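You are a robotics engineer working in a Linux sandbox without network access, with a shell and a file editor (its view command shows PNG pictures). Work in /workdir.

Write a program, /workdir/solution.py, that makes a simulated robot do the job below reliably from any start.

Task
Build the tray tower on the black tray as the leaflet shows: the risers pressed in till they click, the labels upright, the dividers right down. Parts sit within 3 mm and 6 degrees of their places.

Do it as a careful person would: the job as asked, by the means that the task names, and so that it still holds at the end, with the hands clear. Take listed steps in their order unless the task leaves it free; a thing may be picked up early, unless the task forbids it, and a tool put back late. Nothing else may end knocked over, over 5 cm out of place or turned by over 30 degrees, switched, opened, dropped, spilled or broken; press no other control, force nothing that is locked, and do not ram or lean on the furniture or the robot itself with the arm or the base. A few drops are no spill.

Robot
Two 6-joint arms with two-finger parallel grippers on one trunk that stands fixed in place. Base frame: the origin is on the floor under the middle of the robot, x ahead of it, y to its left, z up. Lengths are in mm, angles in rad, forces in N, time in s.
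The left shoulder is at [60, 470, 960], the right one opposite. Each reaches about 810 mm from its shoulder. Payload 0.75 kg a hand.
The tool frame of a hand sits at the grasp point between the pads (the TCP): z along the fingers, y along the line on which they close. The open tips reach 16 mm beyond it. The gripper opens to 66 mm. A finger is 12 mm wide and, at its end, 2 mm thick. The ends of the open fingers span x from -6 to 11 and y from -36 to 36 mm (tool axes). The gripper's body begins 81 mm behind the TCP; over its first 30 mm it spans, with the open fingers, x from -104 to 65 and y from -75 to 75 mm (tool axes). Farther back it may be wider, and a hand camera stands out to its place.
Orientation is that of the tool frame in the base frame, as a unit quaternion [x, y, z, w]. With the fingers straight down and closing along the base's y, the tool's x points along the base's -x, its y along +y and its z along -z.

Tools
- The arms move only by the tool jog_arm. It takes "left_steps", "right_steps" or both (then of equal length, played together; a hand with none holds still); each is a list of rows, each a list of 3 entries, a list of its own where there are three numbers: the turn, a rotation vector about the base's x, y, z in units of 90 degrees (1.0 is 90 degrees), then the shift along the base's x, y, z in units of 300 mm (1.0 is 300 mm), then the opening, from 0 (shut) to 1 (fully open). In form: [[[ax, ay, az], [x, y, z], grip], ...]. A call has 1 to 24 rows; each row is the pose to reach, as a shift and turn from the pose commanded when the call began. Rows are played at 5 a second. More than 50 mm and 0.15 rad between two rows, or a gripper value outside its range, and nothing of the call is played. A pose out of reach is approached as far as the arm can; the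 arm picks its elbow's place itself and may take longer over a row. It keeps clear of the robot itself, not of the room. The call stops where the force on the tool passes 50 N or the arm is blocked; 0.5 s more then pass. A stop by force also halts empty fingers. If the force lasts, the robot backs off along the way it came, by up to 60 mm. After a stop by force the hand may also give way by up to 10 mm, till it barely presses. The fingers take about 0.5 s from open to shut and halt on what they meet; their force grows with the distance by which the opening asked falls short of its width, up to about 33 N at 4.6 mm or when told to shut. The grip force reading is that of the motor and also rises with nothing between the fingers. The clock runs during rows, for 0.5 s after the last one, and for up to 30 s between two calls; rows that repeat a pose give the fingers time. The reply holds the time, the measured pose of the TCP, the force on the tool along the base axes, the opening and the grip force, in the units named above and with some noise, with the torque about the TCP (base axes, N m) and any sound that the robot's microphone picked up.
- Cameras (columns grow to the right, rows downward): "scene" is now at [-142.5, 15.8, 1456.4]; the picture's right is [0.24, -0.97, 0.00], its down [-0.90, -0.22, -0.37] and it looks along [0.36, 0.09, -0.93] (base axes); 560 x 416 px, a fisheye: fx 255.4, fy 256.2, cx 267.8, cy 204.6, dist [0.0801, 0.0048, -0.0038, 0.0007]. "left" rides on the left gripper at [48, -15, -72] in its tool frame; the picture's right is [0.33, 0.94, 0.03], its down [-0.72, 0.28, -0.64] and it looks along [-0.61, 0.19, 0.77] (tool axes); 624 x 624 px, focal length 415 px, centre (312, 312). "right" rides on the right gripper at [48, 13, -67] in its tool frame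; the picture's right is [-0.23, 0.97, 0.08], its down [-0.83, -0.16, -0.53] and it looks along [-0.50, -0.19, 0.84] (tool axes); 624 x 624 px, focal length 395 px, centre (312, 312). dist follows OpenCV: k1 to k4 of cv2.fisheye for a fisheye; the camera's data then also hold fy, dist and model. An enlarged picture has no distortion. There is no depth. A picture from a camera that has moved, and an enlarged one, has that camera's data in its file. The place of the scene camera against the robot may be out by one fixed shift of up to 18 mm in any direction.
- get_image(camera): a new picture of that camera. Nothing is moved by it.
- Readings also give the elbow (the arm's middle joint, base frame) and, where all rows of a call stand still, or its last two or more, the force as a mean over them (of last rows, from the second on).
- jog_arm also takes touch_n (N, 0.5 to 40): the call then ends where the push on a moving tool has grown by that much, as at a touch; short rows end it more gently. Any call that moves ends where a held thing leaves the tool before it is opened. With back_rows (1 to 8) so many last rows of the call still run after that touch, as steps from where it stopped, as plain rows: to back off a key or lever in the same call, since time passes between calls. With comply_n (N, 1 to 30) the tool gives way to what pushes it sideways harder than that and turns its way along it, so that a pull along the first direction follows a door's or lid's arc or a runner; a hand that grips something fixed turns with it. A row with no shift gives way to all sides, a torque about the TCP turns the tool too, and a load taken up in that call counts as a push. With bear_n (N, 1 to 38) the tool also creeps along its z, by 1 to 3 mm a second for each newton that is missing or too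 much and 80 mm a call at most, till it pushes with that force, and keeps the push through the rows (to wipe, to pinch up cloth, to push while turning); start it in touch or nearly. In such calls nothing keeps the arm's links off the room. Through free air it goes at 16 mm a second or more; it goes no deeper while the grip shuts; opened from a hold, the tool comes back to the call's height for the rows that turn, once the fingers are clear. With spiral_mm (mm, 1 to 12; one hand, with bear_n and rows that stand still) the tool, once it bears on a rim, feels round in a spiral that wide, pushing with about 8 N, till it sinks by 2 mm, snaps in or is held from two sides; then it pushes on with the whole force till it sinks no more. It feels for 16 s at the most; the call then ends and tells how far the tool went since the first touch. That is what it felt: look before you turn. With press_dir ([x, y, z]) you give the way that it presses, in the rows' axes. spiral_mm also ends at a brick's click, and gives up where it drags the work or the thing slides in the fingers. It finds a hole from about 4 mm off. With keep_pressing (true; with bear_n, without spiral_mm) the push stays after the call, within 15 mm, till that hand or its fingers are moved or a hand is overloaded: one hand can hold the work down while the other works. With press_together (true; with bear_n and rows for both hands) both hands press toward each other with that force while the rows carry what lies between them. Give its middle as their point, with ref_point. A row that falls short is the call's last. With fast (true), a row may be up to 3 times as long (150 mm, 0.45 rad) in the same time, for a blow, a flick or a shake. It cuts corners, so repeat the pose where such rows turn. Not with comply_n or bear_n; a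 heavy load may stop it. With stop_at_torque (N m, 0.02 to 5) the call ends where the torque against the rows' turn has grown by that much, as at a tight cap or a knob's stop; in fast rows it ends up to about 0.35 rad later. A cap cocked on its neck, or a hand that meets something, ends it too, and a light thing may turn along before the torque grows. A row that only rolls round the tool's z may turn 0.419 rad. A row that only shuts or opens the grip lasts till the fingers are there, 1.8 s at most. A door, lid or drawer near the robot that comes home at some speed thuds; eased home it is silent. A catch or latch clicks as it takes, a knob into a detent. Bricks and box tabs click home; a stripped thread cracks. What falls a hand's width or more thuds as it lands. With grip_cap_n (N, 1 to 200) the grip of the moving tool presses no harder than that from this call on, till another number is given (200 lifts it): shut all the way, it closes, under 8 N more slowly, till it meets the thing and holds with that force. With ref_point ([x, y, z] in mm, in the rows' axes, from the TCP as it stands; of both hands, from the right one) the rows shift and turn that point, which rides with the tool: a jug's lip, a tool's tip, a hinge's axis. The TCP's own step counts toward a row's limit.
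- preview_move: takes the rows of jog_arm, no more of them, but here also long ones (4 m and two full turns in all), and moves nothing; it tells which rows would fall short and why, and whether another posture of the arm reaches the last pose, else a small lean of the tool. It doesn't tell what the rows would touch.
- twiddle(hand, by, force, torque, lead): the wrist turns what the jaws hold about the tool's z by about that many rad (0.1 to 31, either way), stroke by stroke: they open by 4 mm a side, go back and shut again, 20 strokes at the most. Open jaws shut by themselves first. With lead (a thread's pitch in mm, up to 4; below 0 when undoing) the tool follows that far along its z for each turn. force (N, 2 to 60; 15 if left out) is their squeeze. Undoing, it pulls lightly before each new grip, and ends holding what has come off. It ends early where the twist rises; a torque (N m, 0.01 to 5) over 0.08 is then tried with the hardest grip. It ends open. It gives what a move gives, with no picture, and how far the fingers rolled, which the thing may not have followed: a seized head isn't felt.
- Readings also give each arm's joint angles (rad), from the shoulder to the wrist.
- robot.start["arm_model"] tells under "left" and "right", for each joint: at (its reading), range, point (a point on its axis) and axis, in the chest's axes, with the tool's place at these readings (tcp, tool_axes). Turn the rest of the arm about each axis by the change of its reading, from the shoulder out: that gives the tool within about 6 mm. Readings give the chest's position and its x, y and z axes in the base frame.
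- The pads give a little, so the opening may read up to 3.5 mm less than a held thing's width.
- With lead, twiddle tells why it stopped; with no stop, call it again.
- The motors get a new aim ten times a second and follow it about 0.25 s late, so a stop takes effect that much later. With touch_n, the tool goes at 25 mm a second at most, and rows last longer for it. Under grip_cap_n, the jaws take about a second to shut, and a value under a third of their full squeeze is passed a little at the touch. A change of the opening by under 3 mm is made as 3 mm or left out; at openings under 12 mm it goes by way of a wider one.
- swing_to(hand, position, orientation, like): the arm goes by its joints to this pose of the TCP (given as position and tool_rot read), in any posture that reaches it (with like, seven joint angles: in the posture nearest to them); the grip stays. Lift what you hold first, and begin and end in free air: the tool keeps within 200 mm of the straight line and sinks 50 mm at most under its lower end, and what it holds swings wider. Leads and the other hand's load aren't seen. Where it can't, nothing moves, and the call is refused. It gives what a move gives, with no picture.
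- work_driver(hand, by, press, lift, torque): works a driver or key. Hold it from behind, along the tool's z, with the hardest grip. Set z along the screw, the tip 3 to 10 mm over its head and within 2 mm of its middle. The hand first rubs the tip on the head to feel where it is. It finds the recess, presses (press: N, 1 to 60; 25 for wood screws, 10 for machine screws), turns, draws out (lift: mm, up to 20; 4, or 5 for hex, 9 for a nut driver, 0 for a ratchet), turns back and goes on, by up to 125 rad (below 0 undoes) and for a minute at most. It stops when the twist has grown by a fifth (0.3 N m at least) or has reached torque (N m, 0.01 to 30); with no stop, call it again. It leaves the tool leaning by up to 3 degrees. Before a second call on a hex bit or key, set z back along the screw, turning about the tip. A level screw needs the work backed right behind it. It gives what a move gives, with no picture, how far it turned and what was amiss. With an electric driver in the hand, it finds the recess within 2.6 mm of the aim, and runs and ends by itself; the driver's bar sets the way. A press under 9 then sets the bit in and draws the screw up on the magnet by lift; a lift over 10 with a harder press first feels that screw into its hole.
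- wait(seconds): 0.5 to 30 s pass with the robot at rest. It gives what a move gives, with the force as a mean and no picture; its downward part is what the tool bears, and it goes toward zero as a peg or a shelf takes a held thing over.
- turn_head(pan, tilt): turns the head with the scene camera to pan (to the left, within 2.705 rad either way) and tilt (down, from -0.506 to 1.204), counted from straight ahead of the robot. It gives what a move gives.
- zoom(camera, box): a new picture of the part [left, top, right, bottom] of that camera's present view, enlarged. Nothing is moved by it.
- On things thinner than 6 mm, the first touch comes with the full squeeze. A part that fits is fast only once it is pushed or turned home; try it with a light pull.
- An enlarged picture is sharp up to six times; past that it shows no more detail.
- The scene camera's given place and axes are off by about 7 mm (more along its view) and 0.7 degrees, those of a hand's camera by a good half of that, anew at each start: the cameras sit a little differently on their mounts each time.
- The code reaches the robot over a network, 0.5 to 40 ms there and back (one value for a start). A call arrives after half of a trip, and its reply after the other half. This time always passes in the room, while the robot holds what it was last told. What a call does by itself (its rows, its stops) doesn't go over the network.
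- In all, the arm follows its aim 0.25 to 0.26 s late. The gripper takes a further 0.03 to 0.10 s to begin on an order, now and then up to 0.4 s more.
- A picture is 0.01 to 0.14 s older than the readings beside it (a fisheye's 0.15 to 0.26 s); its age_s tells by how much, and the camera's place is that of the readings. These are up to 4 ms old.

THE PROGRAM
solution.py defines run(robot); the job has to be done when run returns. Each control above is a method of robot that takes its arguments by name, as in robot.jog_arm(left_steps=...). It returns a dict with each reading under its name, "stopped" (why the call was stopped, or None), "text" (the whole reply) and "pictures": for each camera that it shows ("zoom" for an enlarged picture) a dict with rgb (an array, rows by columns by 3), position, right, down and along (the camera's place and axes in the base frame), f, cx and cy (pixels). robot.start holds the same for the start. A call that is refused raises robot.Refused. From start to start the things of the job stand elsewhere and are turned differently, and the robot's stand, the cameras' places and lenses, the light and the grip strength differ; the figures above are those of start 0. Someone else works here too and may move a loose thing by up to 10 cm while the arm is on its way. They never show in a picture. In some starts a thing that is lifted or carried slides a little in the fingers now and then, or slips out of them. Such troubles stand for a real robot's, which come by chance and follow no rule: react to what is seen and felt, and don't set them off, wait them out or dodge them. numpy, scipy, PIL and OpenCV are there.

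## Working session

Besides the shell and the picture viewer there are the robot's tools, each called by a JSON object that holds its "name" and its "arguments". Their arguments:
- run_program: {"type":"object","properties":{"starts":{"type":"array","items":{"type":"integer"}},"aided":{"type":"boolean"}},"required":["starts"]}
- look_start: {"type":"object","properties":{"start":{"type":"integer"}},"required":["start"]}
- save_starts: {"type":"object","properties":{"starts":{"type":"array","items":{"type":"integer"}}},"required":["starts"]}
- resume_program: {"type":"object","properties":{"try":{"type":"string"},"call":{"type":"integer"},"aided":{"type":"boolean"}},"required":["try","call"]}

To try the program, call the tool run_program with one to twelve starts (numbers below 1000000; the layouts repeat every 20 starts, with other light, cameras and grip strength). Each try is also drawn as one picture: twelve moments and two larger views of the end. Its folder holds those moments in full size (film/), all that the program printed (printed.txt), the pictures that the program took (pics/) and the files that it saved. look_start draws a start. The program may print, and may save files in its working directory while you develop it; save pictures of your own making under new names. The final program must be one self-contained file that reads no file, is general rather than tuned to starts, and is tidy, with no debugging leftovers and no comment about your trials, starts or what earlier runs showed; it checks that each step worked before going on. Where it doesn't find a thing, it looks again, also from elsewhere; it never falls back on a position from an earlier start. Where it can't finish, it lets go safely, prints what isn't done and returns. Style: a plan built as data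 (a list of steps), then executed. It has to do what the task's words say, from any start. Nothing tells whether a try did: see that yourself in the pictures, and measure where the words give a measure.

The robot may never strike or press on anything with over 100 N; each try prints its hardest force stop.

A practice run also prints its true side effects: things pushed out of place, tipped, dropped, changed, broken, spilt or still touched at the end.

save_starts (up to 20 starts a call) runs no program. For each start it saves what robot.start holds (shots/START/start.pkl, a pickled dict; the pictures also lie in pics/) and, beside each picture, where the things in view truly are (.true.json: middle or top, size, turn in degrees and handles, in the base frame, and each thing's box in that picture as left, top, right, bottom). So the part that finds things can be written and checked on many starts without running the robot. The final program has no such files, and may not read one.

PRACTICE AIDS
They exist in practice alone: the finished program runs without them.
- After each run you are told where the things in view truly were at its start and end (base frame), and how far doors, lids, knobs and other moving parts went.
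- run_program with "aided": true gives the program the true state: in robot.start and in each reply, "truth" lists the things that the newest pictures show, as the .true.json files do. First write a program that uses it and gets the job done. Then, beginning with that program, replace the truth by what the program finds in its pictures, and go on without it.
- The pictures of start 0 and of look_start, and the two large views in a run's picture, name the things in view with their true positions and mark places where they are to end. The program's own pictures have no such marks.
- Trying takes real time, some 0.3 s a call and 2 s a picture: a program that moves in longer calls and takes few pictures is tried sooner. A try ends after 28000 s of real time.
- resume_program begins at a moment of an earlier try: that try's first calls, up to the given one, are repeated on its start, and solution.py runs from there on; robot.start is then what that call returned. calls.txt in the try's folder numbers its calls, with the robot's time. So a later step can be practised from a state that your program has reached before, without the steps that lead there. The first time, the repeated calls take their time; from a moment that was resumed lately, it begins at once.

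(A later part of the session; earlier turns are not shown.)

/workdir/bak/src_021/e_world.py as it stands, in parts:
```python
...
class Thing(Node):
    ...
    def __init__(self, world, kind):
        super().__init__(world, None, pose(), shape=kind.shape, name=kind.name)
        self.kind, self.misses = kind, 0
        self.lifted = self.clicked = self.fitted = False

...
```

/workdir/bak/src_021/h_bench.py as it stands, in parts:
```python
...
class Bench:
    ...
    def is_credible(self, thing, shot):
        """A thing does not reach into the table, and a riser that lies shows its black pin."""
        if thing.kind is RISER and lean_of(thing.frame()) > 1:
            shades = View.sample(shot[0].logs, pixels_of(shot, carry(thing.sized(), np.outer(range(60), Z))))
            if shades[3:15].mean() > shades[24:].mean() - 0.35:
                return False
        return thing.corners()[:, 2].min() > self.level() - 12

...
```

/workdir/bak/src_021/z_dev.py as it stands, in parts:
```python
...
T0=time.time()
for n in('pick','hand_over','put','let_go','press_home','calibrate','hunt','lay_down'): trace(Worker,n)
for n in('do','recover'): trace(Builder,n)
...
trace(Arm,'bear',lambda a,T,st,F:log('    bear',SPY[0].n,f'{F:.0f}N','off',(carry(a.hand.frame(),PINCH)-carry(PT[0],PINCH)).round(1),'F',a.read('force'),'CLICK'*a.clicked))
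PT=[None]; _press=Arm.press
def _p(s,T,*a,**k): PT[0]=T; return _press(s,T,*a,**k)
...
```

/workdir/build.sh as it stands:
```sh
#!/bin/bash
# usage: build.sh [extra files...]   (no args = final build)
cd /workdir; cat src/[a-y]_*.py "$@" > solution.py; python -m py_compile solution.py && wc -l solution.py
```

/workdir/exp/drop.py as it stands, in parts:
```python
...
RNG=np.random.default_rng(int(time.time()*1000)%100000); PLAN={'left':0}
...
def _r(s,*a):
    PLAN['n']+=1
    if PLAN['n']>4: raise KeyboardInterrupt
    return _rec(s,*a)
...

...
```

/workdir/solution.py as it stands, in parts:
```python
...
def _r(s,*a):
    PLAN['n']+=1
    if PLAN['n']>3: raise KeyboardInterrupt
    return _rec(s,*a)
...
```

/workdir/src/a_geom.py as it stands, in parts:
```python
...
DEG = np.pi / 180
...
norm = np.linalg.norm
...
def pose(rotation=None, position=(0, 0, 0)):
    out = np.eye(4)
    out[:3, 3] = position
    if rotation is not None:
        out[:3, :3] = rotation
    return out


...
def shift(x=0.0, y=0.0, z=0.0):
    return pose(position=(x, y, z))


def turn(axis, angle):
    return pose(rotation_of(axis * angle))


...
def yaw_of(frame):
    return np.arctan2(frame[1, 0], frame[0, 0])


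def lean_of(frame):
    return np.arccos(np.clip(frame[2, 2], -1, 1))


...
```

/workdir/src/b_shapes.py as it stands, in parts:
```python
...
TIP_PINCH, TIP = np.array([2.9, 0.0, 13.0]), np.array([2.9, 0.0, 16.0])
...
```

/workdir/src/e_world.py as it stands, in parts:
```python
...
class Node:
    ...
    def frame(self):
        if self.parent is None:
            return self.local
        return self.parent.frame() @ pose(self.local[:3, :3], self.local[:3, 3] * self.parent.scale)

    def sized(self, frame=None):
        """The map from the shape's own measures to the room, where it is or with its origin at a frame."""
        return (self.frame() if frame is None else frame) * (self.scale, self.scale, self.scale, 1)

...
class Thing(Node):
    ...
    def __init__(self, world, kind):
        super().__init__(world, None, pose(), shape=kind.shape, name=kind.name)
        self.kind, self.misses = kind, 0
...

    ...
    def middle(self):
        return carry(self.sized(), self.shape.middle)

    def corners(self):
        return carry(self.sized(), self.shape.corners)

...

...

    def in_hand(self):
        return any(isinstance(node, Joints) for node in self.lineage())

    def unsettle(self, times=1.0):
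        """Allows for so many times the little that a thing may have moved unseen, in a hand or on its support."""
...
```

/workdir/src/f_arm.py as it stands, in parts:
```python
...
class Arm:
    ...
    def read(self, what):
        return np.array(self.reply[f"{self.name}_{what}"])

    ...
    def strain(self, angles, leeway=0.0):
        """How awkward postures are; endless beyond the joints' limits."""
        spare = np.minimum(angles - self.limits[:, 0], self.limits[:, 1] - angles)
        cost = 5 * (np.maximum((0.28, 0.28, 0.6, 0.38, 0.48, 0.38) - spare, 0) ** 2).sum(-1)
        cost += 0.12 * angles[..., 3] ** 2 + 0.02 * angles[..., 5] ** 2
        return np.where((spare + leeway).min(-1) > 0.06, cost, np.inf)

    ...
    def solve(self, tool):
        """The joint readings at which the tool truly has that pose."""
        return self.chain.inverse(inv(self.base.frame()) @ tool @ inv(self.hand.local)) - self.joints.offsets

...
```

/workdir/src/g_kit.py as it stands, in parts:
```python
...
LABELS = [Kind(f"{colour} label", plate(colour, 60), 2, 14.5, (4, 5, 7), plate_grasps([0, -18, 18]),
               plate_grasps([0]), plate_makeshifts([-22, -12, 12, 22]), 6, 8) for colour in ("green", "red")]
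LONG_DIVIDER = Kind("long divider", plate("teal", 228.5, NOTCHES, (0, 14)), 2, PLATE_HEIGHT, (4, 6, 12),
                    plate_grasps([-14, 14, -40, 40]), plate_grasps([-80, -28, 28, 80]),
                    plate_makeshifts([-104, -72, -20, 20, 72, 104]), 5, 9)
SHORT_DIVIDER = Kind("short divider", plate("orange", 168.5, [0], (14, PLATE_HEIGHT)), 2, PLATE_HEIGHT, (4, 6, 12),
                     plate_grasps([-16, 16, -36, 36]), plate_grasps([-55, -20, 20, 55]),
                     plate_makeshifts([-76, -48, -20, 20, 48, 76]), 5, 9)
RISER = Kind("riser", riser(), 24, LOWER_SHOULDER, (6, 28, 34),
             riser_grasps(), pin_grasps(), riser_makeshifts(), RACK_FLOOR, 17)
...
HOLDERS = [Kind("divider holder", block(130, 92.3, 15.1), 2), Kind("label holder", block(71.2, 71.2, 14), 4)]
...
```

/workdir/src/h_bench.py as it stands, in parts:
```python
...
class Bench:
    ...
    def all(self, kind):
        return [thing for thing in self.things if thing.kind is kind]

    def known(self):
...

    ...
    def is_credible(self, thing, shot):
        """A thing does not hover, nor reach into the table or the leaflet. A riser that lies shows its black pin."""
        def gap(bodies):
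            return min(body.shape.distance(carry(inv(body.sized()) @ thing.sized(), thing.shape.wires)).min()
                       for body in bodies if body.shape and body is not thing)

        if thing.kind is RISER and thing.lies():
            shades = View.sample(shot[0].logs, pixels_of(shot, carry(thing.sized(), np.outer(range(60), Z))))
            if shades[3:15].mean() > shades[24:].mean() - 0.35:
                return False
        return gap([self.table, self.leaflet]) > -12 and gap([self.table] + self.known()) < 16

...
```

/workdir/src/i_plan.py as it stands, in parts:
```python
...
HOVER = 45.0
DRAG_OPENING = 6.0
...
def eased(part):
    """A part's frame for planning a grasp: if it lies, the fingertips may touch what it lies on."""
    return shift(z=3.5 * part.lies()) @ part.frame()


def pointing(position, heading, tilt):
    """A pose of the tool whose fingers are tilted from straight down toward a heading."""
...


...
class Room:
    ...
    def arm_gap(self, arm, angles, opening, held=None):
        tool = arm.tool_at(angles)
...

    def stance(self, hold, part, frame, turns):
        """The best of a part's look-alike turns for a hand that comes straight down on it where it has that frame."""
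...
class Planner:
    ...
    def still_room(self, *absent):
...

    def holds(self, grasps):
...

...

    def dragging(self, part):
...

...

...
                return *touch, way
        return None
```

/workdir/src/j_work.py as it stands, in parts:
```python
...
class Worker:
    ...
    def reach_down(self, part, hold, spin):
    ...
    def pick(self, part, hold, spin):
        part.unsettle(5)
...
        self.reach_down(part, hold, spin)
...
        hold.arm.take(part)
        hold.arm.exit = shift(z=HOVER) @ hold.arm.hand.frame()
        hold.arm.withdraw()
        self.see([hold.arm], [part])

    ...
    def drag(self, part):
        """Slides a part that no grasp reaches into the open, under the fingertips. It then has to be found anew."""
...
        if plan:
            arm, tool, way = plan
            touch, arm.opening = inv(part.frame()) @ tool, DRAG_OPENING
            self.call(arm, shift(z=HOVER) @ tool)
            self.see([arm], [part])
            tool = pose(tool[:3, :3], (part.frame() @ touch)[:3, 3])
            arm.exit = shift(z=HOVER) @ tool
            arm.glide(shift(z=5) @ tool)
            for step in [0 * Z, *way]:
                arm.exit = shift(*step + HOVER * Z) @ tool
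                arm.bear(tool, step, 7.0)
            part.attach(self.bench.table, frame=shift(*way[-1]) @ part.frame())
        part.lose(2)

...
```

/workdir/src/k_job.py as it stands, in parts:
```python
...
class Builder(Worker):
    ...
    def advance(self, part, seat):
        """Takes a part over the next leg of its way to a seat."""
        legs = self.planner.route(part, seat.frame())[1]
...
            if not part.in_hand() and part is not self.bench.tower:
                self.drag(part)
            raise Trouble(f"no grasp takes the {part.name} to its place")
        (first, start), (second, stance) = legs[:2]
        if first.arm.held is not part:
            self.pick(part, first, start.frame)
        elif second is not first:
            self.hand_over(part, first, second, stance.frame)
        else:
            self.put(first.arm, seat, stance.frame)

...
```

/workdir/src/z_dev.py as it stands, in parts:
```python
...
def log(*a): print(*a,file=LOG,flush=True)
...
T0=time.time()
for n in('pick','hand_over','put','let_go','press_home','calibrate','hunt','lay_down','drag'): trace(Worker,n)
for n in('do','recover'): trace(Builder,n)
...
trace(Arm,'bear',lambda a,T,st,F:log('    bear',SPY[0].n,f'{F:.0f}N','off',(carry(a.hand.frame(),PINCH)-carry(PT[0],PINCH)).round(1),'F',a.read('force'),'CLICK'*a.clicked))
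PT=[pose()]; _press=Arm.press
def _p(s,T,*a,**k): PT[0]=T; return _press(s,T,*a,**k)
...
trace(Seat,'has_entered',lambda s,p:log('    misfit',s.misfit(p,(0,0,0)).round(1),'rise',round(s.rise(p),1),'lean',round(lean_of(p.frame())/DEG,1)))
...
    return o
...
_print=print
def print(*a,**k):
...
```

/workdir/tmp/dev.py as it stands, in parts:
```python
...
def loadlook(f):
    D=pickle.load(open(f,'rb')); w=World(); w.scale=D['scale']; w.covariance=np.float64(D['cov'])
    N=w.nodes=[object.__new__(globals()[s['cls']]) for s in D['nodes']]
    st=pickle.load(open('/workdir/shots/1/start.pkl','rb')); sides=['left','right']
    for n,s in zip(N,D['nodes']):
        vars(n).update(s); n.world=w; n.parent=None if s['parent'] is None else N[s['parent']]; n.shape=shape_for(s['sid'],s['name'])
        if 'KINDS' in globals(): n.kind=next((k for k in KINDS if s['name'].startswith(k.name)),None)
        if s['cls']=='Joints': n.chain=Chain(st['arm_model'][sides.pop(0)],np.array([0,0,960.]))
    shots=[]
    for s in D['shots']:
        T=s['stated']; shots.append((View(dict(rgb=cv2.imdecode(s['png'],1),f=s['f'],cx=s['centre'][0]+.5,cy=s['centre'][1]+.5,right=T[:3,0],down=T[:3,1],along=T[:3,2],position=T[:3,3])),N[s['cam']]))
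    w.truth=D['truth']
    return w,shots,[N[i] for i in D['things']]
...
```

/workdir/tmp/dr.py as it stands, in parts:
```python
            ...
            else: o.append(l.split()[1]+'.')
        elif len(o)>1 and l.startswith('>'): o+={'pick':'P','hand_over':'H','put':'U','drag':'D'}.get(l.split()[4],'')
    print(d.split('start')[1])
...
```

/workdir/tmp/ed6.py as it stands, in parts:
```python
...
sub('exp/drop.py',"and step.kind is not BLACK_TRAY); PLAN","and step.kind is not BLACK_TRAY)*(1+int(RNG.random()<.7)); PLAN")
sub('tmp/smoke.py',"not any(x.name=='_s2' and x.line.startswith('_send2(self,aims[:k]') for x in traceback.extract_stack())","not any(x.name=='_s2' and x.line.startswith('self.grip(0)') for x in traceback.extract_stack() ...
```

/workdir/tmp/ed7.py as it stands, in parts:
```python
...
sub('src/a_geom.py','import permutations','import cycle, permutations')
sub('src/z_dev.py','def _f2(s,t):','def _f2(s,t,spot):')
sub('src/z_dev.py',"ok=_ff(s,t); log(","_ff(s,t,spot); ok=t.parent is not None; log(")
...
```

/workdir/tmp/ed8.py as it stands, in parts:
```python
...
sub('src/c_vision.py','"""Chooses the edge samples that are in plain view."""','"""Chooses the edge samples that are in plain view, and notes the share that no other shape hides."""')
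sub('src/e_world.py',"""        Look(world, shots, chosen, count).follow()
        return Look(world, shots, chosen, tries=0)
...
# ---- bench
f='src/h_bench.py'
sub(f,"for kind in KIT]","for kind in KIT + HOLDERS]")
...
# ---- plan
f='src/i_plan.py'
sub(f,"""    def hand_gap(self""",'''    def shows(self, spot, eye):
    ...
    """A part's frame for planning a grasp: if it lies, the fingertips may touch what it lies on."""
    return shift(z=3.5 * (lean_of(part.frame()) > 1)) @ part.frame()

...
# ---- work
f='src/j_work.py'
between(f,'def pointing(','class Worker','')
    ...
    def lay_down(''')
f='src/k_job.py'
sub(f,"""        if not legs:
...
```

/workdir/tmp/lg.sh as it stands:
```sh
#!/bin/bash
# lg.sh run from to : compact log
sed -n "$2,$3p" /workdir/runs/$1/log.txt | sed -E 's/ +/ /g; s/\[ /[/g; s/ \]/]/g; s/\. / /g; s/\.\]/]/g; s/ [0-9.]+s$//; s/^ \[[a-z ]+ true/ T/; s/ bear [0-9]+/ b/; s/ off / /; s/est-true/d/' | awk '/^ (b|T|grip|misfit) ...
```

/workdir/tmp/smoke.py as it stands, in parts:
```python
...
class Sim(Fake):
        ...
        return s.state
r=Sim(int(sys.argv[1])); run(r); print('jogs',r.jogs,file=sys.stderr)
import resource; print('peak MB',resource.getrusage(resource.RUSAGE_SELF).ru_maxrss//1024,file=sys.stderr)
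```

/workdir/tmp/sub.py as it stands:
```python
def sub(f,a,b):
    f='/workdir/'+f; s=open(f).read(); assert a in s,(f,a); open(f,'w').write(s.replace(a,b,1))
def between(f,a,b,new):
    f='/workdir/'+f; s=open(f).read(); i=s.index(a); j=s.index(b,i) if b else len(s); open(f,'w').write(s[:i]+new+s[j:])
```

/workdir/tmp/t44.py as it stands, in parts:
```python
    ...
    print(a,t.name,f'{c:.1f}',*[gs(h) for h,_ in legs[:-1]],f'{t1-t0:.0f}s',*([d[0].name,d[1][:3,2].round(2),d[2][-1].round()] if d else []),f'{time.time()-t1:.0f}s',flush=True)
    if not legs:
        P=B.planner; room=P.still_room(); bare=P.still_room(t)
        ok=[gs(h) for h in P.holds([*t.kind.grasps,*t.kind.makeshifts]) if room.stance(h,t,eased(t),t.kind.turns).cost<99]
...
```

```bash
cd /workdir/tmp; export OMP_NUM_THREADS=1 OPENBLAS_NUM_THREADS=1
python - <<'E'
from sub import *
between('src/i_plan.py',"    def dragging(",None,'''    def dragging(self, part):
        """An arm, its pose with the fingertips on a fallen part, and shifts that lead to where that can be grasped."""
        def has_room(arm, tool, steps):
            return all(arm.strain(angles) < 2.5 and room.arm_gap(arm, angles, DRAG_OPENING) > 2.5
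                       for angles in (arm.solve(shift(*step + 4 * Z) @ tool) for step in steps))

        def gap(step):
            return room.gap(part.shape, part.sized(shift(*step) @ eased(part)))

        room, top = self.still_room(part), np.r_[part.middle()[:2], part.corners()[:, 2].max()]
        length = max((part.sized()[:3, :3] * (part.shape.high - part.shape.low)).T, key=norm)
        headings, lengthwise = np.arange(12) * 30 * DEG, np.arctan2(length[1], length[0])
        tools = [pointing(top + share * length + 4 * tilt * Z, heading, tilt)
                 @ turn(Z, heading - lengthwise + roll * DEG) @ shift(*-TIP)
                 for roll, tilt, share, heading in product((0, 180, 90), (0.1, 0.4, 0.7), (0, -0.25, 0.25), headings)]
        touches = [(arm, tool) for tool, arm in product(tools, self.arms) if has_room(arm, tool, (0 * Z, HOVER * Z))]
        ways = [np.outer((0.2, 0.45, 0.7, 1), reach * turn(Z, heading)[:3, 0])
                for reach, heading in product((40, 70, 110), headings)]
        for way in sorted(ways, key=lambda way: norm(way[3]) / 20 + way[3, 0] / 40 - gap(way[2] + 8 * Z)):
            touch = min(map(gap, way)) > -1 and next((touch for touch in touches if has_room(*touch, way)), None)
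            if touch and any(room.stance(hold, part, shift(*way[2]) @ eased(part), part.kind.turns).cost < 2
                             for hold in self.holds(part.kind.makeshifts)):
                return *touch, way
        return None
''')
sub('src/e_world.py',"self.lifted = self.clicked = self.fitted = False","self.lifted = self.fumbled = self.clicked = self.fitted = False")
sub('src/e_world.py',"""    def in_hand(self):""","""    def lies(self):
        return lean_of(self.frame()) > 1

    def in_hand(self):""")
sub('src/i_plan.py',"3.5 * (lean_of(part.frame()) > 1)","3.5 * part.lies()")
sub('src/h_bench.py',"thing.kind is RISER and lean_of(thing.frame()) > 1","thing.kind is RISER and thing.lies()")
f='src/j_work.py'
sub(f,"""        part.unsettle(5)
        self.reach_down(part, hold, spin)
""","""        part.unsettle(5)
        part.fumbled = part.lies()
        self.reach_down(part, hold, spin)
        part.fumbled = False
""")
sub(f,"""        plan = self.planner.dragging(part) if part.kind.makeshifts else None
""","""        plan, part.fumbled = self.planner.dragging(part) if part.kind.makeshifts else None, False
""")
sub('src/k_job.py',"        if not legs:\n","        if not legs or part.fumbled:\n")
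s=open('/workdir/exp/drop.py').read()
s+='''
_adv=Builder.advance
def _a(s,part,seat):
    if part.lies() and not part.in_hand() and not hasattr(part,'tested'): part.tested=1; part.fumbled=RNG.random()<.5
    return _adv(s,part,seat)
Builder.advance=_a
'''
s=s.replace("PLAN['n']>3","PLAN['n']>4"); open('/workdir/exp/drop.py','w').write(s)
sub('src/z_dev.py',"'hunt','lay_down')","'hunt','lay_down','drag')")
sub('src/z_dev.py',"PT=[None]; ","PT=[pose()]; ")
sub('src/z_dev.py',"_print=print","""_dg=Planner.dragging
def _dg2(s,p):
    o=_dg(s,p); log('    dragplan',p.middle().round(),*([o[0].name,o[1][:3,2],o[2][-1].round()] if o else []))
    if o: PT[0]=o[1]
    return o
Planner.dragging=_dg2
_print=print""")
sub('tmp/dr.py',"'put':'U'}","'put':'U','drag':'D'}")
E
sed -i 's/d=None if legs else /d=/' t44.py
(python t44.py 021 202:150 203:14 205:74 205:94 204:115 > /tmp/o1.txt 2>&1 & python t44.py 021 207:130 202:71 209:148 213:120 > /tmp/o2.txt 2>&1; wait); tail -qn 18 /tmp/o1.txt /tmp/o2.txt | sed 's/np.float64//g; s/[()]//g' | grep -v "^  "
(python t13.py 0 1 2 3 4 5 6 7 9 > /tmp/o1.txt 2>&1 & python t13.py 10 11 12 13 14 15 16 18 19 > /tmp/o2.txt 2>&1; wait); cat /tmp/o1.txt /tmp/o2.txt | tr '\n' ' '
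```

```text
202:150 short divider inf 0s right [-0.34  0.19 -0.92] [ -0. -40.   0.] 1s
203:14 green label 4.9 l63f@[-22.   0.  14.] r20@[-18.   0.  23.] 1s left [-0.1  0.  -1. ] [-95.  55.   0.] 1s
205:74 red label 5.1 l63@[-12.   0.  14.] r30@[-18.   0.  23.] 1s left [ 0.1  0.  -1. ] [-40.   0.   0.] 1s
205:94 riser 9.4 l135@[ 0.  0. 58.] r49f@[ 0.  0. 28.] 1s 0s
204:115 riser 6.4 l90@[ 0.  0. 24.] r42@[ 0.  0. 57.] 0s left [ 0.34 -0.19 -0.92] [-40.   0.   0.] 0s
207:130 riser 6.4 l90f@[ 0.  0. 24.] r21@[ 0.  0. 57.] 0s left [ 0.64  0.   -0.76] [35. 20.  0.] 0s
202:71 red label 6.5 l90f@[-12.  -4.  14.] r10@[-18.   0.  23.] 1s left [ 0.1  0.  -1. ] [-70.   0.   0.] 1s
209:148 short divider 4.5 r63@[20.  0. 14.] l-40f@[16.  0. 23.] 0s right [ 0.34  0.19 -0.92] [-40.   0.   0.] 0s
213:120 riser 6.6 l90f@[ 0.  0. 24.] r49@[ 0.  0. 57.] 0s left [ 0.39  0.   -0.92] [-40.   0.   0.] 0s
0 [] 1 [] 2 [] 3 [] 4 [] 5 ['divider holder'] 6 [] 7 [] 9 ['divider holder'] 10 [] 11 ['riser', 'divider holder'] 12 ['riser'] 13 [] 14 [] 15 [] 16 ['divider holder'] 18 [] 19 ['riser'] 
```

```bash
cd /workdir; export OMP_NUM_THREADS=1 OPENBLAS_NUM_THREADS=1; ./build.sh src/z_dev.py; cd tmp
cat >> smoke.py <<'E'
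E
python - <<'E'
from sub import *
sub('tmp/smoke.py',"r=Sim(int","""_pp=Builder.prepare
def pp(s):
    o=_pp(s); b=s.bench
    for h,ks in zip(HOLDERS,([SHORT_DIVIDER,LONG_DIVIDER],LABELS)):
        h,=b.all(h); P=[t for t in b.known() if t.kind in ks]
        print((h.middle()-np.mean([p.middle() for p in P],0))[:2].round().astype(int) if h.parent else '-',round(((yaw_of(h.frame())-yaw_of(P[0].frame()))/DEG+45)%90-45),file=sys.stderr)
    return o
Builder.prepare=pp
r=Sim(int""")
E
go(){ for n in "$@"; do echo "$n $(timeout 200 python smoke.py $n 2>&1 | grep -v 'peak\|jogs' | tail -6 | tr '\n' ' ' | cut -c1-200)"; done; }
(go 0 1 2 3 4 5 6 7 9 > /tmp/o1.txt & go 10 11 12 13 14 15 16 18 19 > /tmp/o2.txt; wait); cat /tmp/o1.txt /tmp/o2.txt
```

```text
2430 solution.py
0 [0 0] 0 [1 0] 0 The tower is built. calls 406 real 90 
1 [-1  1] 0 [ 0 -1] 0 The tower is built. calls 328 real 28 
2 [0 0] 0 [1 0] 0 The tower is built. calls 328 real 25 
3 [0 0] 0 [1 0] 0 The tower is built. calls 340 real 31 
4 [-1  1] 0 [0 0] 0 The tower is built. calls 400 real 48 
5 - -11 [1 0] 0 The tower is built. calls 385 real 41 
6 [-1  0] 0 [0 0] 0 The tower is built. calls 335 real 26 
7 [-1  1] 0 [1 0] 0 The tower is built. calls 444 real 65 
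9 - -5 [1 0] 0 The tower is built. calls 342 real 32 
10 [-1  0] 0 [0 0] 0 The tower is built. calls 382 real 55 
11 - -10 [1 0] 0 The tower is built. calls 375 real 63 
12 [-1  0] 0 [0 0] 0 The tower is built. calls 352 real 41 
13 [-1  0] 0 [0 0] -1 The tower is built. calls 336 real 31 
14 [-1  0] 0 [1 0] 0 The tower is built. calls 343 real 25 
15 [ 0 -5] 0 [1 0] 0 The tower is built. calls 334 real 25 
16 - -28 [1 0] 1 The tower is built. calls 359 real 36 
18 [-1  0] 0 [1 0] 0 The tower is built. calls 330 real 24 
19 [-1  0] 0 [1 0] 0 The tower is built. calls 448 real 73 
```

```bash
cd /workdir; ./build.sh src/z_dev.py exp/drop.py; cp -r src bak/src_022; rm -rf runs/01[3-7]_start*/L*.pkl
```

```text
2474 solution.py
```

{"name": "run_program", "arguments": {"starts": [206,208,210,211,212,214,216,217], "aided": true}}

```text
start 206: the program ran to its end; ended at 1822 s after 1317 calls; force stops 0; side effects: none; picture: runs/022_start206/film.png
truly, at the start (base frame, mm): memo tray middle [373.0, -68.0, 767.0], turned -94.0 degrees; memo tray middle [370.0, -311.0, 767.0], turned 78.0 degrees; pen tray middle [464.0, 160.0, 763.0], turned 73.0 degrees; label plate middle [375.0, 368.0, 767.0], turned 58.0 degrees; label plate middle [341.0, 390.0, 767.0], turned 58.0 degrees; long divider middle [387.0, -467.0, 767.0], turned -15.0 degrees; short divider middle [381.0, -490.0, 767.0], turned -15.0 degrees; short divider middle [375.0, -514.0, 767.0], turned -15.0 degrees; short divider middle [369.0, -537.0, 767.0], turned -15.0 degrees; tray riser middle [559.0, 374.0, 793.0], turned -117.0 degrees; tray riser middle [625.0, 365.0, 793.0], turned 70.0 degrees; tray riser middle [665.0, 359.0, 793.0], turned -166.0 degrees; tray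 riser middle [705.0, 353.0, 793.0], turned -104.0 degrees; tray riser middle [579.0, 333.0, 793.0], turned -165.0 degrees; tray riser middle [619.0, 327.0, 793.0], turned 81.0 degrees; tray riser middle [659.0, 321.0, 793.0], turned 108.0 degrees
truly, at the end (base frame, mm): memo tray middle [372.0, -69.0, 767.0], turned -94.0 degrees; memo tray middle [371.0, -69.0, 854.0], turned -94.0 degrees; pen tray middle [375.0, -69.0, 937.0], turned 85.0 degrees; label plate middle [254.0, -60.0, 765.0], turned -94.0 degrees; label plate middle [254.0, -60.0, 852.0], turned -94.0 degrees; long divider middle [375.0, -69.0, 939.0], turned -5.0 degrees; short divider middle [319.0, -64.0, 939.0], turned 85.0 degrees; short divider middle [375.0, -69.0, 939.0], turned 86.0 degrees; short divider middle [432.0, -74.0, 939.0], turned -95.0 degrees; tray riser middle [296.0, 32.0, 807.0], turned -113.0 degrees; tray riser middle [468.0, 19.0, 894.0], turned -95.0 degrees; tray riser middle [282.0, -158.0, 807.0], turned 175.0 degrees; tray riser middle [453.0, -171.0, 894.0], turned -46.0 degrees; tray riser middle [297.0, 33.0, 894.0], turned 150.0 degrees; tray riser middle [282.0, -158.0, 894.0], turned 44.0 degrees; oblong stamp middle [342.0, 656.0, 778.0], turned -51.0 degrees
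calls 1317 real 2731

start 208: the program ran to its end; ended at 1347 s after 1096 calls; force stops 0; side effects: none; picture: runs/022_start208/film.png
truly, at the start (base frame, mm): memo tray middle [489.0, -61.0, 762.0], turned -85.0 degrees; memo tray middle [411.0, 177.0, 762.0], turned -80.0 degrees; pen tray middle [489.0, -284.0, 759.0], turned -88.0 degrees; label plate middle [354.0, 357.0, 762.0], turned 98.0 degrees; label plate middle [390.0, 363.0, 762.0], turned 98.0 degrees; long divider middle [471.0, -502.0, 762.0], turned 0.0 degrees; short divider middle [471.0, -480.0, 762.0], turned 0.0 degrees; short divider middle [471.0, -458.0, 762.0], turned 0.0 degrees; short divider middle [471.0, -524.0, 762.0], turned 0.0 degrees; tray riser middle [606.0, 425.0, 786.0], turned -129.0 degrees; tray riser middle [641.0, 412.0, 786.0], turned -22.0 degrees; tray riser middle [676.0, 398.0, 786.0], turned -98.0 degrees; tray riser middle [711.0, 385.0, 786.0], turned 69.0 degrees; tray riser middle [594.0, 391.0, 786.0], turned 69.0 degrees; tray riser middle [629.0, 378.0, 786.0], turned 69.0 degrees; tray riser middle [663.0, 365.0, 786.0], turned 100.0 degrees
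truly, at the end (base frame, mm): memo tray middle [493.0, -58.0, 762.0], turned -86.0 degrees; memo tray middle [492.0, -58.0, 842.0], turned -86.0 degrees; pen tray middle [495.0, -58.0, 918.0], turned -86.0 degrees; label plate middle [384.0, -67.0, 761.0], turned -86.0 degrees; label plate middle [385.0, -66.0, 840.0], turned 94.0 degrees; long divider middle [495.0, -58.0, 920.0], turned -176.0 degrees; short divider middle [547.0, -55.0, 920.0], turned -86.0 degrees; short divider middle [495.0, -58.0, 920.0], turned -86.0 degrees; short divider middle [443.0, -62.0, 920.0], turned -86.0 degrees; tray riser middle [581.0, -140.0, 879.0], turned 0.0 degrees; tray riser middle [423.0, -151.0, 879.0], turned -23.0 degrees; tray riser middle [410.0, 24.0, 879.0], turned 24.0 degrees; tray riser middle [568.0, 35.0, 879.0], turned 8.0 degrees; tray riser middle [568.0, 35.0, 799.0], turned 30.0 degrees; oblong stamp middle [321.0, 680.0, 775.0], turned -72.0 degrees; round stamp middle [375.0, 774.0, 775.0], turned -87.0 degrees
calls 1096 real 2177

start 210: the program ran to its end; ended at 3385 s after 1836 calls; force stops 0; side effects: tw divider2 on the floor; picture: runs/022_start210/film.png
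truly, at the start (base frame, mm): memo tray middle [457.0, 81.0, 768.0], turned -77.0 degrees; memo tray middle [461.0, -159.0, 768.0], turned 94.0 degrees; pen tray middle [421.0, 310.0, 764.0], turned 98.0 degrees; label plate middle [313.0, 499.0, 768.0], turned 79.0 degrees; label plate middle [353.0, 492.0, 768.0], turned 79.0 degrees; long divider middle [575.0, -283.0, 768.0], turned 14.0 degrees; short divider middle [581.0, -307.0, 768.0], turned 14.0 degrees; short divider middle [587.0, -330.0, 768.0], turned 14.0 degrees; short divider middle [593.0, -353.0, 768.0], turned 14.0 degrees; tray riser middle [422.0, 544.0, 794.0], turned 76.0 degrees; tray riser middle [460.0, 532.0, 794.0], turned -137.0 degrees; tray riser middle [499.0, 519.0, 794.0], turned 59.0 degrees; tray riser middle [537.0, 507.0, 794.0], turned 72.0 degrees; tray riser middle [410.0, 508.0, 794.0], turned 98.0 degrees; tray riser middle [448.0, 495.0, 794.0], turned 173.0 degrees; tray riser middle [487.0, 483.0, 794.0], turned 44.0 degrees
truly, at the end (base frame, mm): memo tray middle [457.0, 82.0, 768.0], turned -78.0 degrees; memo tray middle [456.0, 82.0, 855.0], turned -78.0 degrees; pen tray middle [459.0, 82.0, 937.0], turned 102.0 degrees; label plate middle [342.0, 57.0, 766.0], turned 102.0 degrees; label plate middle [342.0, 57.0, 853.0], turned 102.0 degrees; long divider middle [532.0, -249.0, 750.0], turned 13.0 degrees; short divider middle [459.0, 82.0, 939.0], turned 102.0 degrees; short divider middle [405.0, 70.0, 939.0], turned 102.0 degrees; tray riser middle [396.0, -29.0, 895.0], turned 76.0 degrees; tray riser middle [523.0, 193.0, 895.0], turned 130.0 degrees; tray riser middle [563.0, 8.0, 895.0], turned 132.0 degrees; tray riser middle [356.0, 157.0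, 895.0], turned 78.0 degrees; tray riser middle [523.0, 194.0, 808.0], turned 3.0 degrees; oblong stamp middle [213.0, 672.0, 779.0], turned -71.0 degrees; round stamp middle [284.0, 700.0, 779.0], turned -68.0 degrees; oblong stamp middle [219.0, 792.0, 779.0], turned -85.0 degrees
GAVE UP long divider
GAVE UP short divider
calls 1836 real 4135

start 211: the program ran to its end; ended at 1720 s after 1329 calls; force stops 1, the hardest at 50 N; side effects: none; picture: runs/022_start211/film.png
truly, at the start (base frame, mm): memo tray middle [457.0, -61.0, 766.0], turned -97.0 degrees; memo tray middle [462.0, 178.0, 766.0], turned -88.0 degrees; pen tray middle [410.0, -286.0, 762.0], turned -89.0 degrees; label plate middle [316.0, 348.0, 766.0], turned -109.0 degrees; label plate middle [352.0, 336.0, 766.0], turned -109.0 degrees; long divider middle [566.0, -421.0, 760.0], turned 10.0 degrees; short divider middle [578.0, -460.0, 766.0], turned 4.0 degrees; short divider middle [580.0, -482.0, 766.0], turned 4.0 degrees; short divider middle [581.0, -505.0, 766.0], turned 4.0 degrees; tray riser middle [476.0, 349.0, 790.0], turned 124.0 degrees; tray riser middle [508.0, 370.0, 790.0], turned -148.0 degrees; tray riser middle [539.0, 391.0, 790.0], turned -63.0 degrees; tray riser middle [571.0, 413.0, 790.0], turned -59.0 degrees; tray riser middle [497.0, 319.0, 790.0], turned 124.0 degrees; tray riser middle [528.0, 340.0, 790.0], turned 124.0 degrees; tray riser middle [559.0, 361.0, 790.0], turned 124.0 degrees
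truly, at the end (base frame, mm): memo tray middle [455.0, -58.0, 766.0], turned -98.0 degrees; memo tray middle [455.0, -58.0, 847.0], turned -98.0 degrees; pen tray middle [458.0, -58.0, 925.0], turned -98.0 degrees; label plate middle [345.0, -42.0, 764.0], turned 82.0 degrees; label plate middle [345.0, -42.0, 846.0], turned -98.0 degrees; long divider middle [458.0, -59.0, 927.0], turned 172.0 degrees; short divider middle [405.0, -50.0, 927.0], turned 82.0 degrees; short divider middle [563.0, -396.0, 748.0], turned 7.0 degrees; short divider middle [510.0, -66.0, 927.0], turned 81.0 degrees; tray riser middle [391.0, 42.0, 803.0], turned -81.0 degrees; tray riser middle [525.0, -159.0, 885.0], turned 94.0 degrees; tray riser middle [365.0, -136.0, 885.0], turned 123.0 degrees; tray riser middle [758.0, 206.0, 753.0], turned -33.0 degrees; tray riser middle [365.0, -136.0, 803.0], turned 10.0 degrees; tray riser middle [551.0, 19.0, 885.0], turned 9.0 degrees; tray riser middle [525.0, -159.0, 803.0], turned 93.0 degrees
GAVE UP riser
GAVE UP short divider
calls 1329 real 2630

start 212: the program ran to its end; ended at 1412 s after 1100 calls; force stops 0; side effects: none; picture: runs/022_start212/film.png
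truly, at the start (base frame, mm): memo tray middle [492.0, -5.0, 761.0], turned -91.0 degrees; memo tray middle [470.0, 246.0, 761.0], turned -78.0 degrees; pen tray middle [471.0, -260.0, 757.0], turned -99.0 degrees; label plate middle [396.0, 437.0, 761.0], turned -100.0 degrees; label plate middle [437.0, 430.0, 761.0], turned 80.0 degrees; long divider middle [517.0, -450.0, 761.0], turned 176.0 degrees; short divider middle [519.0, -425.0, 761.0], turned 176.0 degrees; tray riser middle [577.0, 439.0, 788.0], turned 37.0 degrees; tray riser middle [618.0, 440.0, 788.0], turned 61.0 degrees; tray riser middle [659.0, 440.0, 788.0], turned -140.0 degrees; tray riser middle [699.0, 462.0, 787.0], turned 130.0 degrees; tray riser middle [577.0, 400.0, 788.0], turned 107.0 degrees; tray riser middle [618.0, 401.0, 788.0], turned 91.0 degrees; tray riser middle [659.0, 401.0, 788.0], turned 91.0 degrees; tray riser middle [700.0, 402.0, 788.0], turned 34.0 degrees; label holder middle [416.0, 434.0, 748.0], turned -100.0 degrees
truly, at the end (base frame, mm): memo tray middle [490.0, -4.0, 761.0], turned -90.0 degrees; memo tray middle [489.0, -5.0, 850.0], turned -90.0 degrees; pen tray middle [492.0, -5.0, 934.0], turned 90.0 degrees; label plate middle [370.0, -3.0, 759.0], turned -90.0 degrees; label plate middle [369.0, -4.0, 848.0], turned -91.0 degrees; long divider middle [492.0, -5.0, 936.0], turned 180.0 degrees; short divider middle [550.0, -5.0, 937.0], turned -91.0 degrees; short divider middle [435.0, -5.0, 936.0], turned -91.0 degrees; short divider middle [492.0, -5.0, 936.0], turned -90.0 degrees; tray riser middle [407.0, 94.0, 802.0], turned -60.0 degrees; tray riser middle [406.0, 93.0, 891.0], turned 13.0 degrees; tray riser middle [405.0, -101.0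, 802.0], turned 133.0 degrees; tray riser middle [580.0, -103.0, 891.0], turned -28.0 degrees; tray riser middle [405.0, -101.0, 891.0], turned 77.0 degrees; tray riser middle [581.0, 92.0, 891.0], turned 92.0 degrees; oblong stamp middle [392.0, 737.0, 772.0], turned -61.0 degrees
calls 1100 real 2194

start 214: the program ran to its end; ended at 1755 s after 1319 calls; force stops 0; side effects: tw riser0 on the floor; tw riser0 was dropped, not set down; picture: runs/022_start214/film.png
truly, at the start (base frame, mm): memo tray middle [447.0, 15.0, 775.0], turned -81.0 degrees; memo tray middle [507.0, 258.0, 775.0], turned -82.0 degrees; pen tray middle [484.0, -232.0, 771.0], turned -84.0 degrees; label plate middle [361.0, 456.0, 775.0], turned 118.0 degrees; label plate middle [397.0, 475.0, 775.0], turned 118.0 degrees; long divider middle [656.0, -377.0, 775.0], turned -174.0 degrees; short divider middle [660.0, -425.0, 775.0], turned 6.0 degrees; short divider middle [658.0, -401.0, 775.0], turned 6.0 degrees; short divider middle [653.0, -353.0, 775.0], turned -174.0 degrees; tray riser middle [478.0, 459.0, 800.0], turned 97.0 degrees; tray riser middle [518.0, 464.0, 800.0], turned 32.0 degrees; tray riser middle [558.0, 469.0, 800.0], turned -82.0 degrees; tray riser middle [598.0, 473.0, 800.0], turned -93.0 degrees; tray riser middle [483.0, 421.0, 800.0], turned 97.0 degrees; tray riser middle [523.0, 426.0, 800.0], turned 157.0 degrees; tray riser middle [563.0, 431.0, 800.0], turned -146.0 degrees
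truly, at the end (base frame, mm): memo tray middle [491.0, 25.0, 775.0], turned -79.0 degrees; memo tray middle [495.0, 29.0, 871.0], turned -77.0 degrees; pen tray middle [522.0, -180.0, 791.0], turned -81.0 degrees; label plate middle [376.0, 3.0, 773.0], turned 101.0 degrees; label plate middle [386.0, 25.0, 913.0], turned -77.0 degrees; long divider middle [656.0, -377.0, 775.0], turned -174.0 degrees; short divider middle [660.0, -425.0, 775.0], turned 6.0 degrees; short divider middle [658.0, -401.0, 775.0], turned 6.0 degrees; short divider middle [653.0, -353.0, 775.0], turned -174.0 degrees; tray riser middle [333.0, 141.0, 792.0], turned -20.0 degrees; tray riser middle [576.0, 142.0, 838.0], turned 170.0 degrees; tray riser middle [393.0, 103.0, 815.0], turned -150.0 degrees; tray riser middle [492.0, 179.0, 792.0], turned 116.0 degrees; tray riser middle [609.0, -34.0, 910.0], turned 70.0 degrees; tray riser middle [428.0, -83.0, 815.0], turned 30.0 degrees; round stamp middle [237.0, 665.0, 786.0], turned -37.0 degrees
GAVE UP riser
GAVE UP riser
GAVE UP riser
GAVE UP riser
GAVE UP pen tray
calls 1319 real 2657

start 216: the program ran to its end; ended at 3387 s after 1852 calls; force stops 0; side effects: none; picture: runs/022_start216/film.png
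truly, at the start (base frame, mm): memo tray middle [486.0, -11.0, 775.0], turned -80.0 degrees; memo tray middle [442.0, 226.0, 775.0], turned -85.0 degrees; pen tray middle [552.0, -231.0, 771.0], turned -80.0 degrees; label plate middle [336.0, 450.0, 775.0], turned 137.0 degrees; label plate middle [311.0, 422.0, 775.0], turned 137.0 degrees; long divider middle [665.0, -353.0, 775.0], turned 28.0 degrees; short divider middle [675.0, -372.0, 775.0], turned 28.0 degrees; short divider middle [686.0, -392.0, 775.0], turned 28.0 degrees; short divider middle [696.0, -412.0, 775.0], turned 28.0 degrees; tray riser middle [469.0, 460.0, 799.0], turned 61.0 degrees; tray riser middle [496.0, 485.0, 799.0], turned 125.0 degrees; tray riser middle [524.0, 511.0, 799.0], turned 132.0 degrees; tray riser middle [552.0, 536.0, 799.0], turned 132.0 degrees; tray riser middle [493.0, 434.0, 799.0], turned 164.0 degrees; tray riser middle [520.0, 459.0, 799.0], turned -74.0 degrees; tray riser middle [548.0, 484.0, 799.0], turned 132.0 degrees
truly, at the end (base frame, mm): memo tray middle [486.0, -9.0, 775.0], turned -82.0 degrees; memo tray middle [485.0, -9.0, 855.0], turned -82.0 degrees; pen tray middle [488.0, -8.0, 932.0], turned -82.0 degrees; label plate middle [378.0, -24.0, 773.0], turned 98.0 degrees; label plate middle [377.0, -24.0, 854.0], turned -82.0 degrees; long divider middle [488.0, -8.0, 934.0], turned 8.0 degrees; short divider middle [436.0, -16.0, 934.0], turned 98.0 degrees; short divider middle [540.0, -1.0, 934.0], turned 98.0 degrees; short divider middle [487.0, -8.0, 934.0], turned 98.0 degrees; tray riser middle [422.0, -107.0, 892.0], turned 128.0 degrees; tray riser middle [554.0, 91.0, 892.0], turned 119.0 degrees; tray riser middle [397.0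, 68.0, 812.0], turned -161.0 degrees; tray riser middle [423.0, -107.0, 812.0], turned 172.0 degrees; tray riser middle [555.0, 91.0, 812.0], turned 156.0 degrees; round stamp middle [240.0, 662.0, 787.0], turned -85.0 degrees; oblong stamp middle [293.0, 696.0, 787.0], turned -81.0 degrees
GAVE UP riser
calls 1852 real 4449

start 217: the program ran to its end; ended at 1558 s after 1013 calls; force stops 0; side effects: none; picture: runs/022_start217/film.png
truly, at the start (base frame, mm): memo tray middle [416.0, 32.0, 768.0], turned -93.0 degrees; memo tray middle [396.0, -211.0, 768.0], turned 85.0 degrees; pen tray middle [504.0, 273.0, 764.0], turned 99.0 degrees; label plate middle [478.0, 467.0, 768.0], turned 110.0 degrees; label plate middle [442.0, 454.0, 768.0], turned 110.0 degrees; long divider middle [408.0, -347.0, 768.0], turned -12.0 degrees; short divider middle [404.0, -369.0, 768.0], turned -12.0 degrees; short divider middle [399.0, -392.0, 768.0], turned -12.0 degrees; short divider middle [394.0, -414.0, 768.0], turned -12.0 degrees; tray riser middle [581.0, 450.0, 792.0], turned 12.0 degrees; tray riser middle [619.0, 448.0, 792.0], turned 30.0 degrees; tray riser middle [658.0, 446.0, 792.0], turned 68.0 degrees; tray riser middle [685.0, 462.0, 792.0], turned 141.0 degrees; tray riser middle [579.0, 414.0, 792.0], turned -110.0 degrees; tray riser middle [617.0, 412.0, 792.0], turned 87.0 degrees; tray riser middle [656.0, 410.0, 792.0], turned 157.0 degrees
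truly, at the end (base frame, mm): memo tray middle [417.0, 27.0, 768.0], turned -92.0 degrees; memo tray middle [417.0, 27.0, 850.0], turned -92.0 degrees; pen tray middle [420.0, 26.0, 929.0], turned 88.0 degrees; label plate middle [306.0, 31.0, 766.0], turned 88.0 degrees; label plate middle [306.0, 30.0, 848.0], turned 88.0 degrees; long divider middle [420.0, 26.0, 931.0], turned 178.0 degrees; short divider middle [473.0, 24.0, 931.0], turned -92.0 degrees; short divider middle [366.0, 28.0, 931.0], turned -92.0 degrees; short divider middle [419.0, 27.0, 931.0], turned -92.0 degrees; tray riser middle [336.0, -61.0, 805.0], turned -68.0 degrees; tray riser middle [498.0, -67.0, 888.0], turned -158.0 degrees; tray riser middle [499.0, -67.0, 805.0], turned 69.0 degrees; tray riser middle [343.0, 120.0, 805.0], turned -158.0 degrees; tray riser middle [505.0, 114.0, 888.0], turned 54.0 degrees; tray riser middle [335.0, -61.0, 888.0], turned 97.0 degrees; tray riser middle [342.0, 120.0, 888.0], turned 113.0 degrees
calls 1013 real 2673
```

```bash
cd /workdir; python tmp/dr.py 022 > /tmp/dr.txt; grep -c DROP /tmp/dr.txt; grep -vE "slip (L[0-9]+\.+ )?L[0-9]+@[-0-9,]+ d[-0-9,]+ P( H)? U$" /tmp/dr.txt | cut -c1-330
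```

```text
65
206
   39:gre DROP 412,216,828 slip L014@385,242,756 d-4,1,4 D nograsp L016@393,235,753 d-4,2,2 P H U
   222:ris DROP 622,367,839 slip L050@584,374,780 d-4,3,0 D nograsp L052. L053@579,346,779 d-4,3,-1 P H U
   437:ris DROP 628,241,860 slip L099@623,369,782 d-5,4,2 D nograsp L101@606,423,753 d-4,5,-1 P lost L104@690,358,778 d-3,3,-2 P U
   593:ris nograsp L133@501,559,786 d-215,-93,32 D lost L135@504,556,785 d-212,-96,31 D nograsp L137@709,656,753 d-7,4,-1 P H U
208
210
   267:ris DROP 446,333,851 slip L057@446,350,761 d-1,0,2 D nograsp L059@439,350,761 d-2,0,2 P U
   697:lon DROP 571,-282,816 slip L143@574,-295,769 d-3,0,1 P missed L146@576,-282,766 d-3,-1,1 D nograsp L148@563,-248,751 d-3,-1,2 P missed D nograsp GAVEUP
   762:sho DROP 606,-386,813 slip L154@600,-375,770 d-4,-2,2 D nograsp L156.. L158@594,-358,766 d-4,2,-3 L159@600,-375,770 d-4,-2,2 P missed P missed L164..... L169@605,-386,777 d-12,-6,9 P U
   860:sho lost L178........................ P U
   929:sho unseen L209....................... unseen L232.... L236@613,-356,759 d81,-107,9 D nograsp L237........................ unseen L261....................... unseen GAVEUP
211
   1:prep L011@591,366,789 d32,5,-1
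   276:ris DROP 480,271,849 slip L063@531,316,755 d-3,4,2 D nograsp L065@536,315,755 d-3,4,2 P H U
   600:ris nograsp L125@754,211,754 d-4,5,1 D nograsp L126@754,211,754 d-4,5,1 D nograsp L127@754,211,754 d-4,5,1 D nograsp L128@753,211,755 d-5,5,2 D nograsp GAVEUP
   775:sho DROP 610,-375,903 slip L160@602,-442,768 d-3,4,2 D nograsp L162@600,-440,767 d-4,4,1 P missed L165@592,-427,765 d-4,4,4 D nograsp L167@560,-392,750 d-3,4,2 P STOP GAVEUP
212
   468:ris DROP 608,254,892 slip L105@628,271,749 d-3,6,1 D nograsp L107@637,271,749 d-4,6,1 P U
214
   39:gre DROP 434,220,830 slip L014@445,284,760 d-5,2,0 D nograsp L016@430,253,759 d-4,1,-1 P H U
   164:ris DROP 570,291,895 slip L041@616,371,762 d-5,2,1 P missed D nograsp L045@619,371,763 d-4,2,2 P missed D nograsp GAVEUP
   361:red DROP 392,72,926 slip L079. L080@451,266,756 d-4,2,0 D nograsp L082@419,266,757 d-4,1,1 P H U
   487:ris DROP 518,428,835 slip L105@617,378,763 d-5,2,2 D nograsp L107@628,372,762 d-4,2,1 P U lost lost P U lost GAVEUP
   571:ris DROP 473,461,830 slip L122@469,461,801 d-5,1,1 P U lost L127.... L131@688,-39,789 d105,-14,-26 U lost L133.... L137@585,-67,788 d-7,0,-27 U lost L139@590,-63,808 d-2,4,-7 U lost GAVEUP
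   694:ris slip L144. L145@510,466,801 d-5,1,1 P U lost U lost U lost U lost GAVEUP
   787:pen DROP 467,-236,874 slip L156@481,-229,771 d-1,2,0 P U lost U lost U lost U lost GAVEUP
216
   39:red DROP 410,335,832 slip L014@391,371,758 d5,-4,0 D nograsp L016@362,351,757 d4,-4,0 P H U
   291:ris DROP 508,239,857 slip L073.................. L091@529,251,760 d4,-3,-6 L092............ L104@672,-99,800 d92,-15,-12 P lost L106................... L125@529,249,763 d4,-5,-4 P H U
   674:ris unseen L187@623,219,796 d68,128,-16 P lost L189@622,222,800 d66,131,-12 P missed L192......................... unseen L217............ L229@416,556,798 d-396,231,36 D nograsp GAVEUP
217
   1:prep L011@686,462,794 d1,0,2
```

```bash
cd /workdir; f(){ n=$(grep -n "fallen $2" runs/$1/log.txt | cut -d: -f1); tmp/lg.sh $1 $n $((n+$3)) | cut -c1-200; echo; }; f 022_start210 L148 9; f 022_start214 L041 9;  f 022_start211 L167 8; grep -n "^=\|PRINT" runs/022_start216/log.txt | cut -c1-70 | sed -n 2,22p; cd tmp;  export OMP_NUM_THREADS=1 OPENBLAS_NUM_THREADS=1; python t43.py 022 210:148 214:41 211:167 206:133 216:73 216:91 216:187 211:125 210:143
```

```text
 fallen L148 long divider True [563 -248 751] [long divider true [566 -247 750] yaw 14.0 tilt 90 d [-3.2 -0.7 1.5] lean 87.2]
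> 1047 1330.5 r1915 pick long divider r63@[-20 0 14]
 L149 1050 |x|=1.3 lon:2355/0.88 T [566 -247 750] yaw 14.0 tilt 90 d [-2.8 -0.3 0.4] lean 88.9];
 L150 1053 |x|=1.4 lon:2480/0.88 T [566 -247 750] yaw 14.0 tilt 90 d [-2.7 -0.4 0.2] lean 89.0]; grip 0 w 0.0 25.9;
PRINT 1058 Looking again, as the fingers have missed the long divider.
> 1058 1355.9 r1936 recover long divider grip 38.0 w 37.6 0.1;


 fallen L041 riser True [616 371 762] [riser true [621 369 761] yaw 148.0 tilt 90 d [-5.2 1.9 1.2] lean 90.7]
> 276 371.1 r436 pick riser l84@[0 0 28]
 L042 279 |x|=1.0 ris:730/0.77 T [621 369 761] yaw 148.0 tilt 90 d [-4.6 2.3 1] lean 89.1];
 L043 282 |x|=1.1 ris:635/0.81 T [621 369 761] yaw 148.0 tilt 90 d [-4.2 2.4 0.7] lean 89.3]; grip 0 w 0.0 23.2;
PRINT 287 Looking again, as the fingers have missed the riser.
> 287 387.7 r447 recover riser grip 26.1 w 26.0 0.1;


 fallen L167 short divider True [560 -392 750] [short divider true [563 -396 748] yaw 7.0 tilt 90 d [-3.1 3.8 2.2] lean 89.8]
> 1262 1645.1 r2497 pick short divider r63@[-20 0 14]
 L168 1265 |x|=0.6 sho:1860/0.96 T [563 -396 748] yaw 7.0 tilt 90 d [-2.6 3.7 1.5] lean 89.3];
 L169 1268 |x|=0.9 sho:1850/0.95 T [563 -396 748] yaw 7.0 tilt 90 d [-2.6 3.8 1.5] lean 89.2];
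 ! 1270 1663.2 jog_arm stopped in row 3 (right hand): the force on the tool passed its limit at 50 N (the readings are from after the stop); the commanded pose is now the measured one ['stopped in row
PRINT 1270 Looking again, as the right arm was stopped: stopped in row 3 (right hand): the force on the tool passed its limit at 50 N (the readings are from after the stop); the commanded pose is now 
PRINT 1270 GAVE UP short divider

51:PRINT 65 Looking again, as the red label has slipped out of the fin
70:PRINT 101 Looking again, as no grasp takes the red label to its pla
119:= 184 234.8 r295 do riser[ 85.1  -94.55  22.  ]
167:= 246 319.6 r398 do riser[85.1  94.55 22.  ]
202:= 289 365.2 r452 do riser[-85.1  -94.55  22.  ]
215:PRINT 302 Looking again, as the riser has slipped out of the finge
291:= 448 671.7 r802 do riser[-85.1   94.55  22.  ]
303:PRINT 465 Looking again, as the riser has slipped out of the finge
346:PRINT 580 Looking again, as the riser is not where it was thought 
415:= 778 1635.8 r2011 do blue tray[ 0.   0.  86.4]
424:PRINT 790 Looking again, as the blue tray has slipped out of the f
481:= 878 1761.9 r2185 do green label[-120.5    0.     3. ]
490:PRINT 890 Looking again, as the green label has slipped out of the
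508:PRINT 923 Looking again, as the green label has slipped out of the
559:= 1007 1914.8 r2413 do riser[ 85.1  -94.55  22.  ]
597:= 1052 1966.8 r2498 do riser[85.1  94.55 22.  ]
636:= 1095 2007.2 r2575 do riser[-85.1  -94.55  22.  ]
674:= 1137 2051.1 r2670 do riser[-85.1   94.55  22.  ]
675:PRINT 1137 Looking again, as no riser is to be seen.
687:PRINT 1167 Looking again, as the riser is not where it was thought
702:PRINT 1206 Looking again, as the fingers have missed the riser.
210:148 long divider 12s [0.75 0.9 ]/88d@[ 563. -248.  751.] [0.7  0.89]/87d@[ 563. -248.  751.] [0.63 0.89]/87d@[ 563. -248.  752.]
214:41 riser 5s [0.65 0.81]/91d@[616. 371. 762.] [0.56 0.2 ]/34d@[596. 362. 786.] [0.18 0.58]/19d@[614. 348. 793.]
211:167 short divider 9s [0.89 0.88]/90d@[ 560. -392.  750.] [0.87 0.89]/91d@[ 560. -392.  750.] [0.88 0.81]/92d@[ 560. -392.  750.]
206:133 riser 7s [0.59 0.61]/13d@[502. 564. 783.] [0.55 0.59]/2d@[501. 559. 786.] [0.59 0.52]/2d@[449. 597. 785.]
216:73 riser 5s [0.66 0.44]/93d@[524. 249. 771.] [0.59 0.48]/87d@[524. 249. 770.] [0.64 0.42]/93d@[523. 250. 773.]
216:91 riser 5s [0.61 0.57]/92d@[529. 251. 760.] [0.46 0.56]/87d@[526. 250. 767.] [0.45 0.51]/72d@[523. 253. 771.]
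216:187 riser 6s [0.6  0.54]/40d@[626. 226. 785.] [0.59 0.52]/1d@[623. 219. 796.] [0.51 0.54]/40d@[626. 226. 785.]
211:125 riser 6s [0.86 0.83]/90d@[754. 211. 754.] [0.85 0.82]/90d@[754. 211. 754.] [0.85 0.82]/90d@[754. 211. 754.]
210:143 long divider 11s [0.74 0.78]/68d@[ 574. -295.  769.] [0.74 0.78]/68d@[ 574. -295.  769.] [0.74 0.77]/68d@[ 574. -295.  769.]
```

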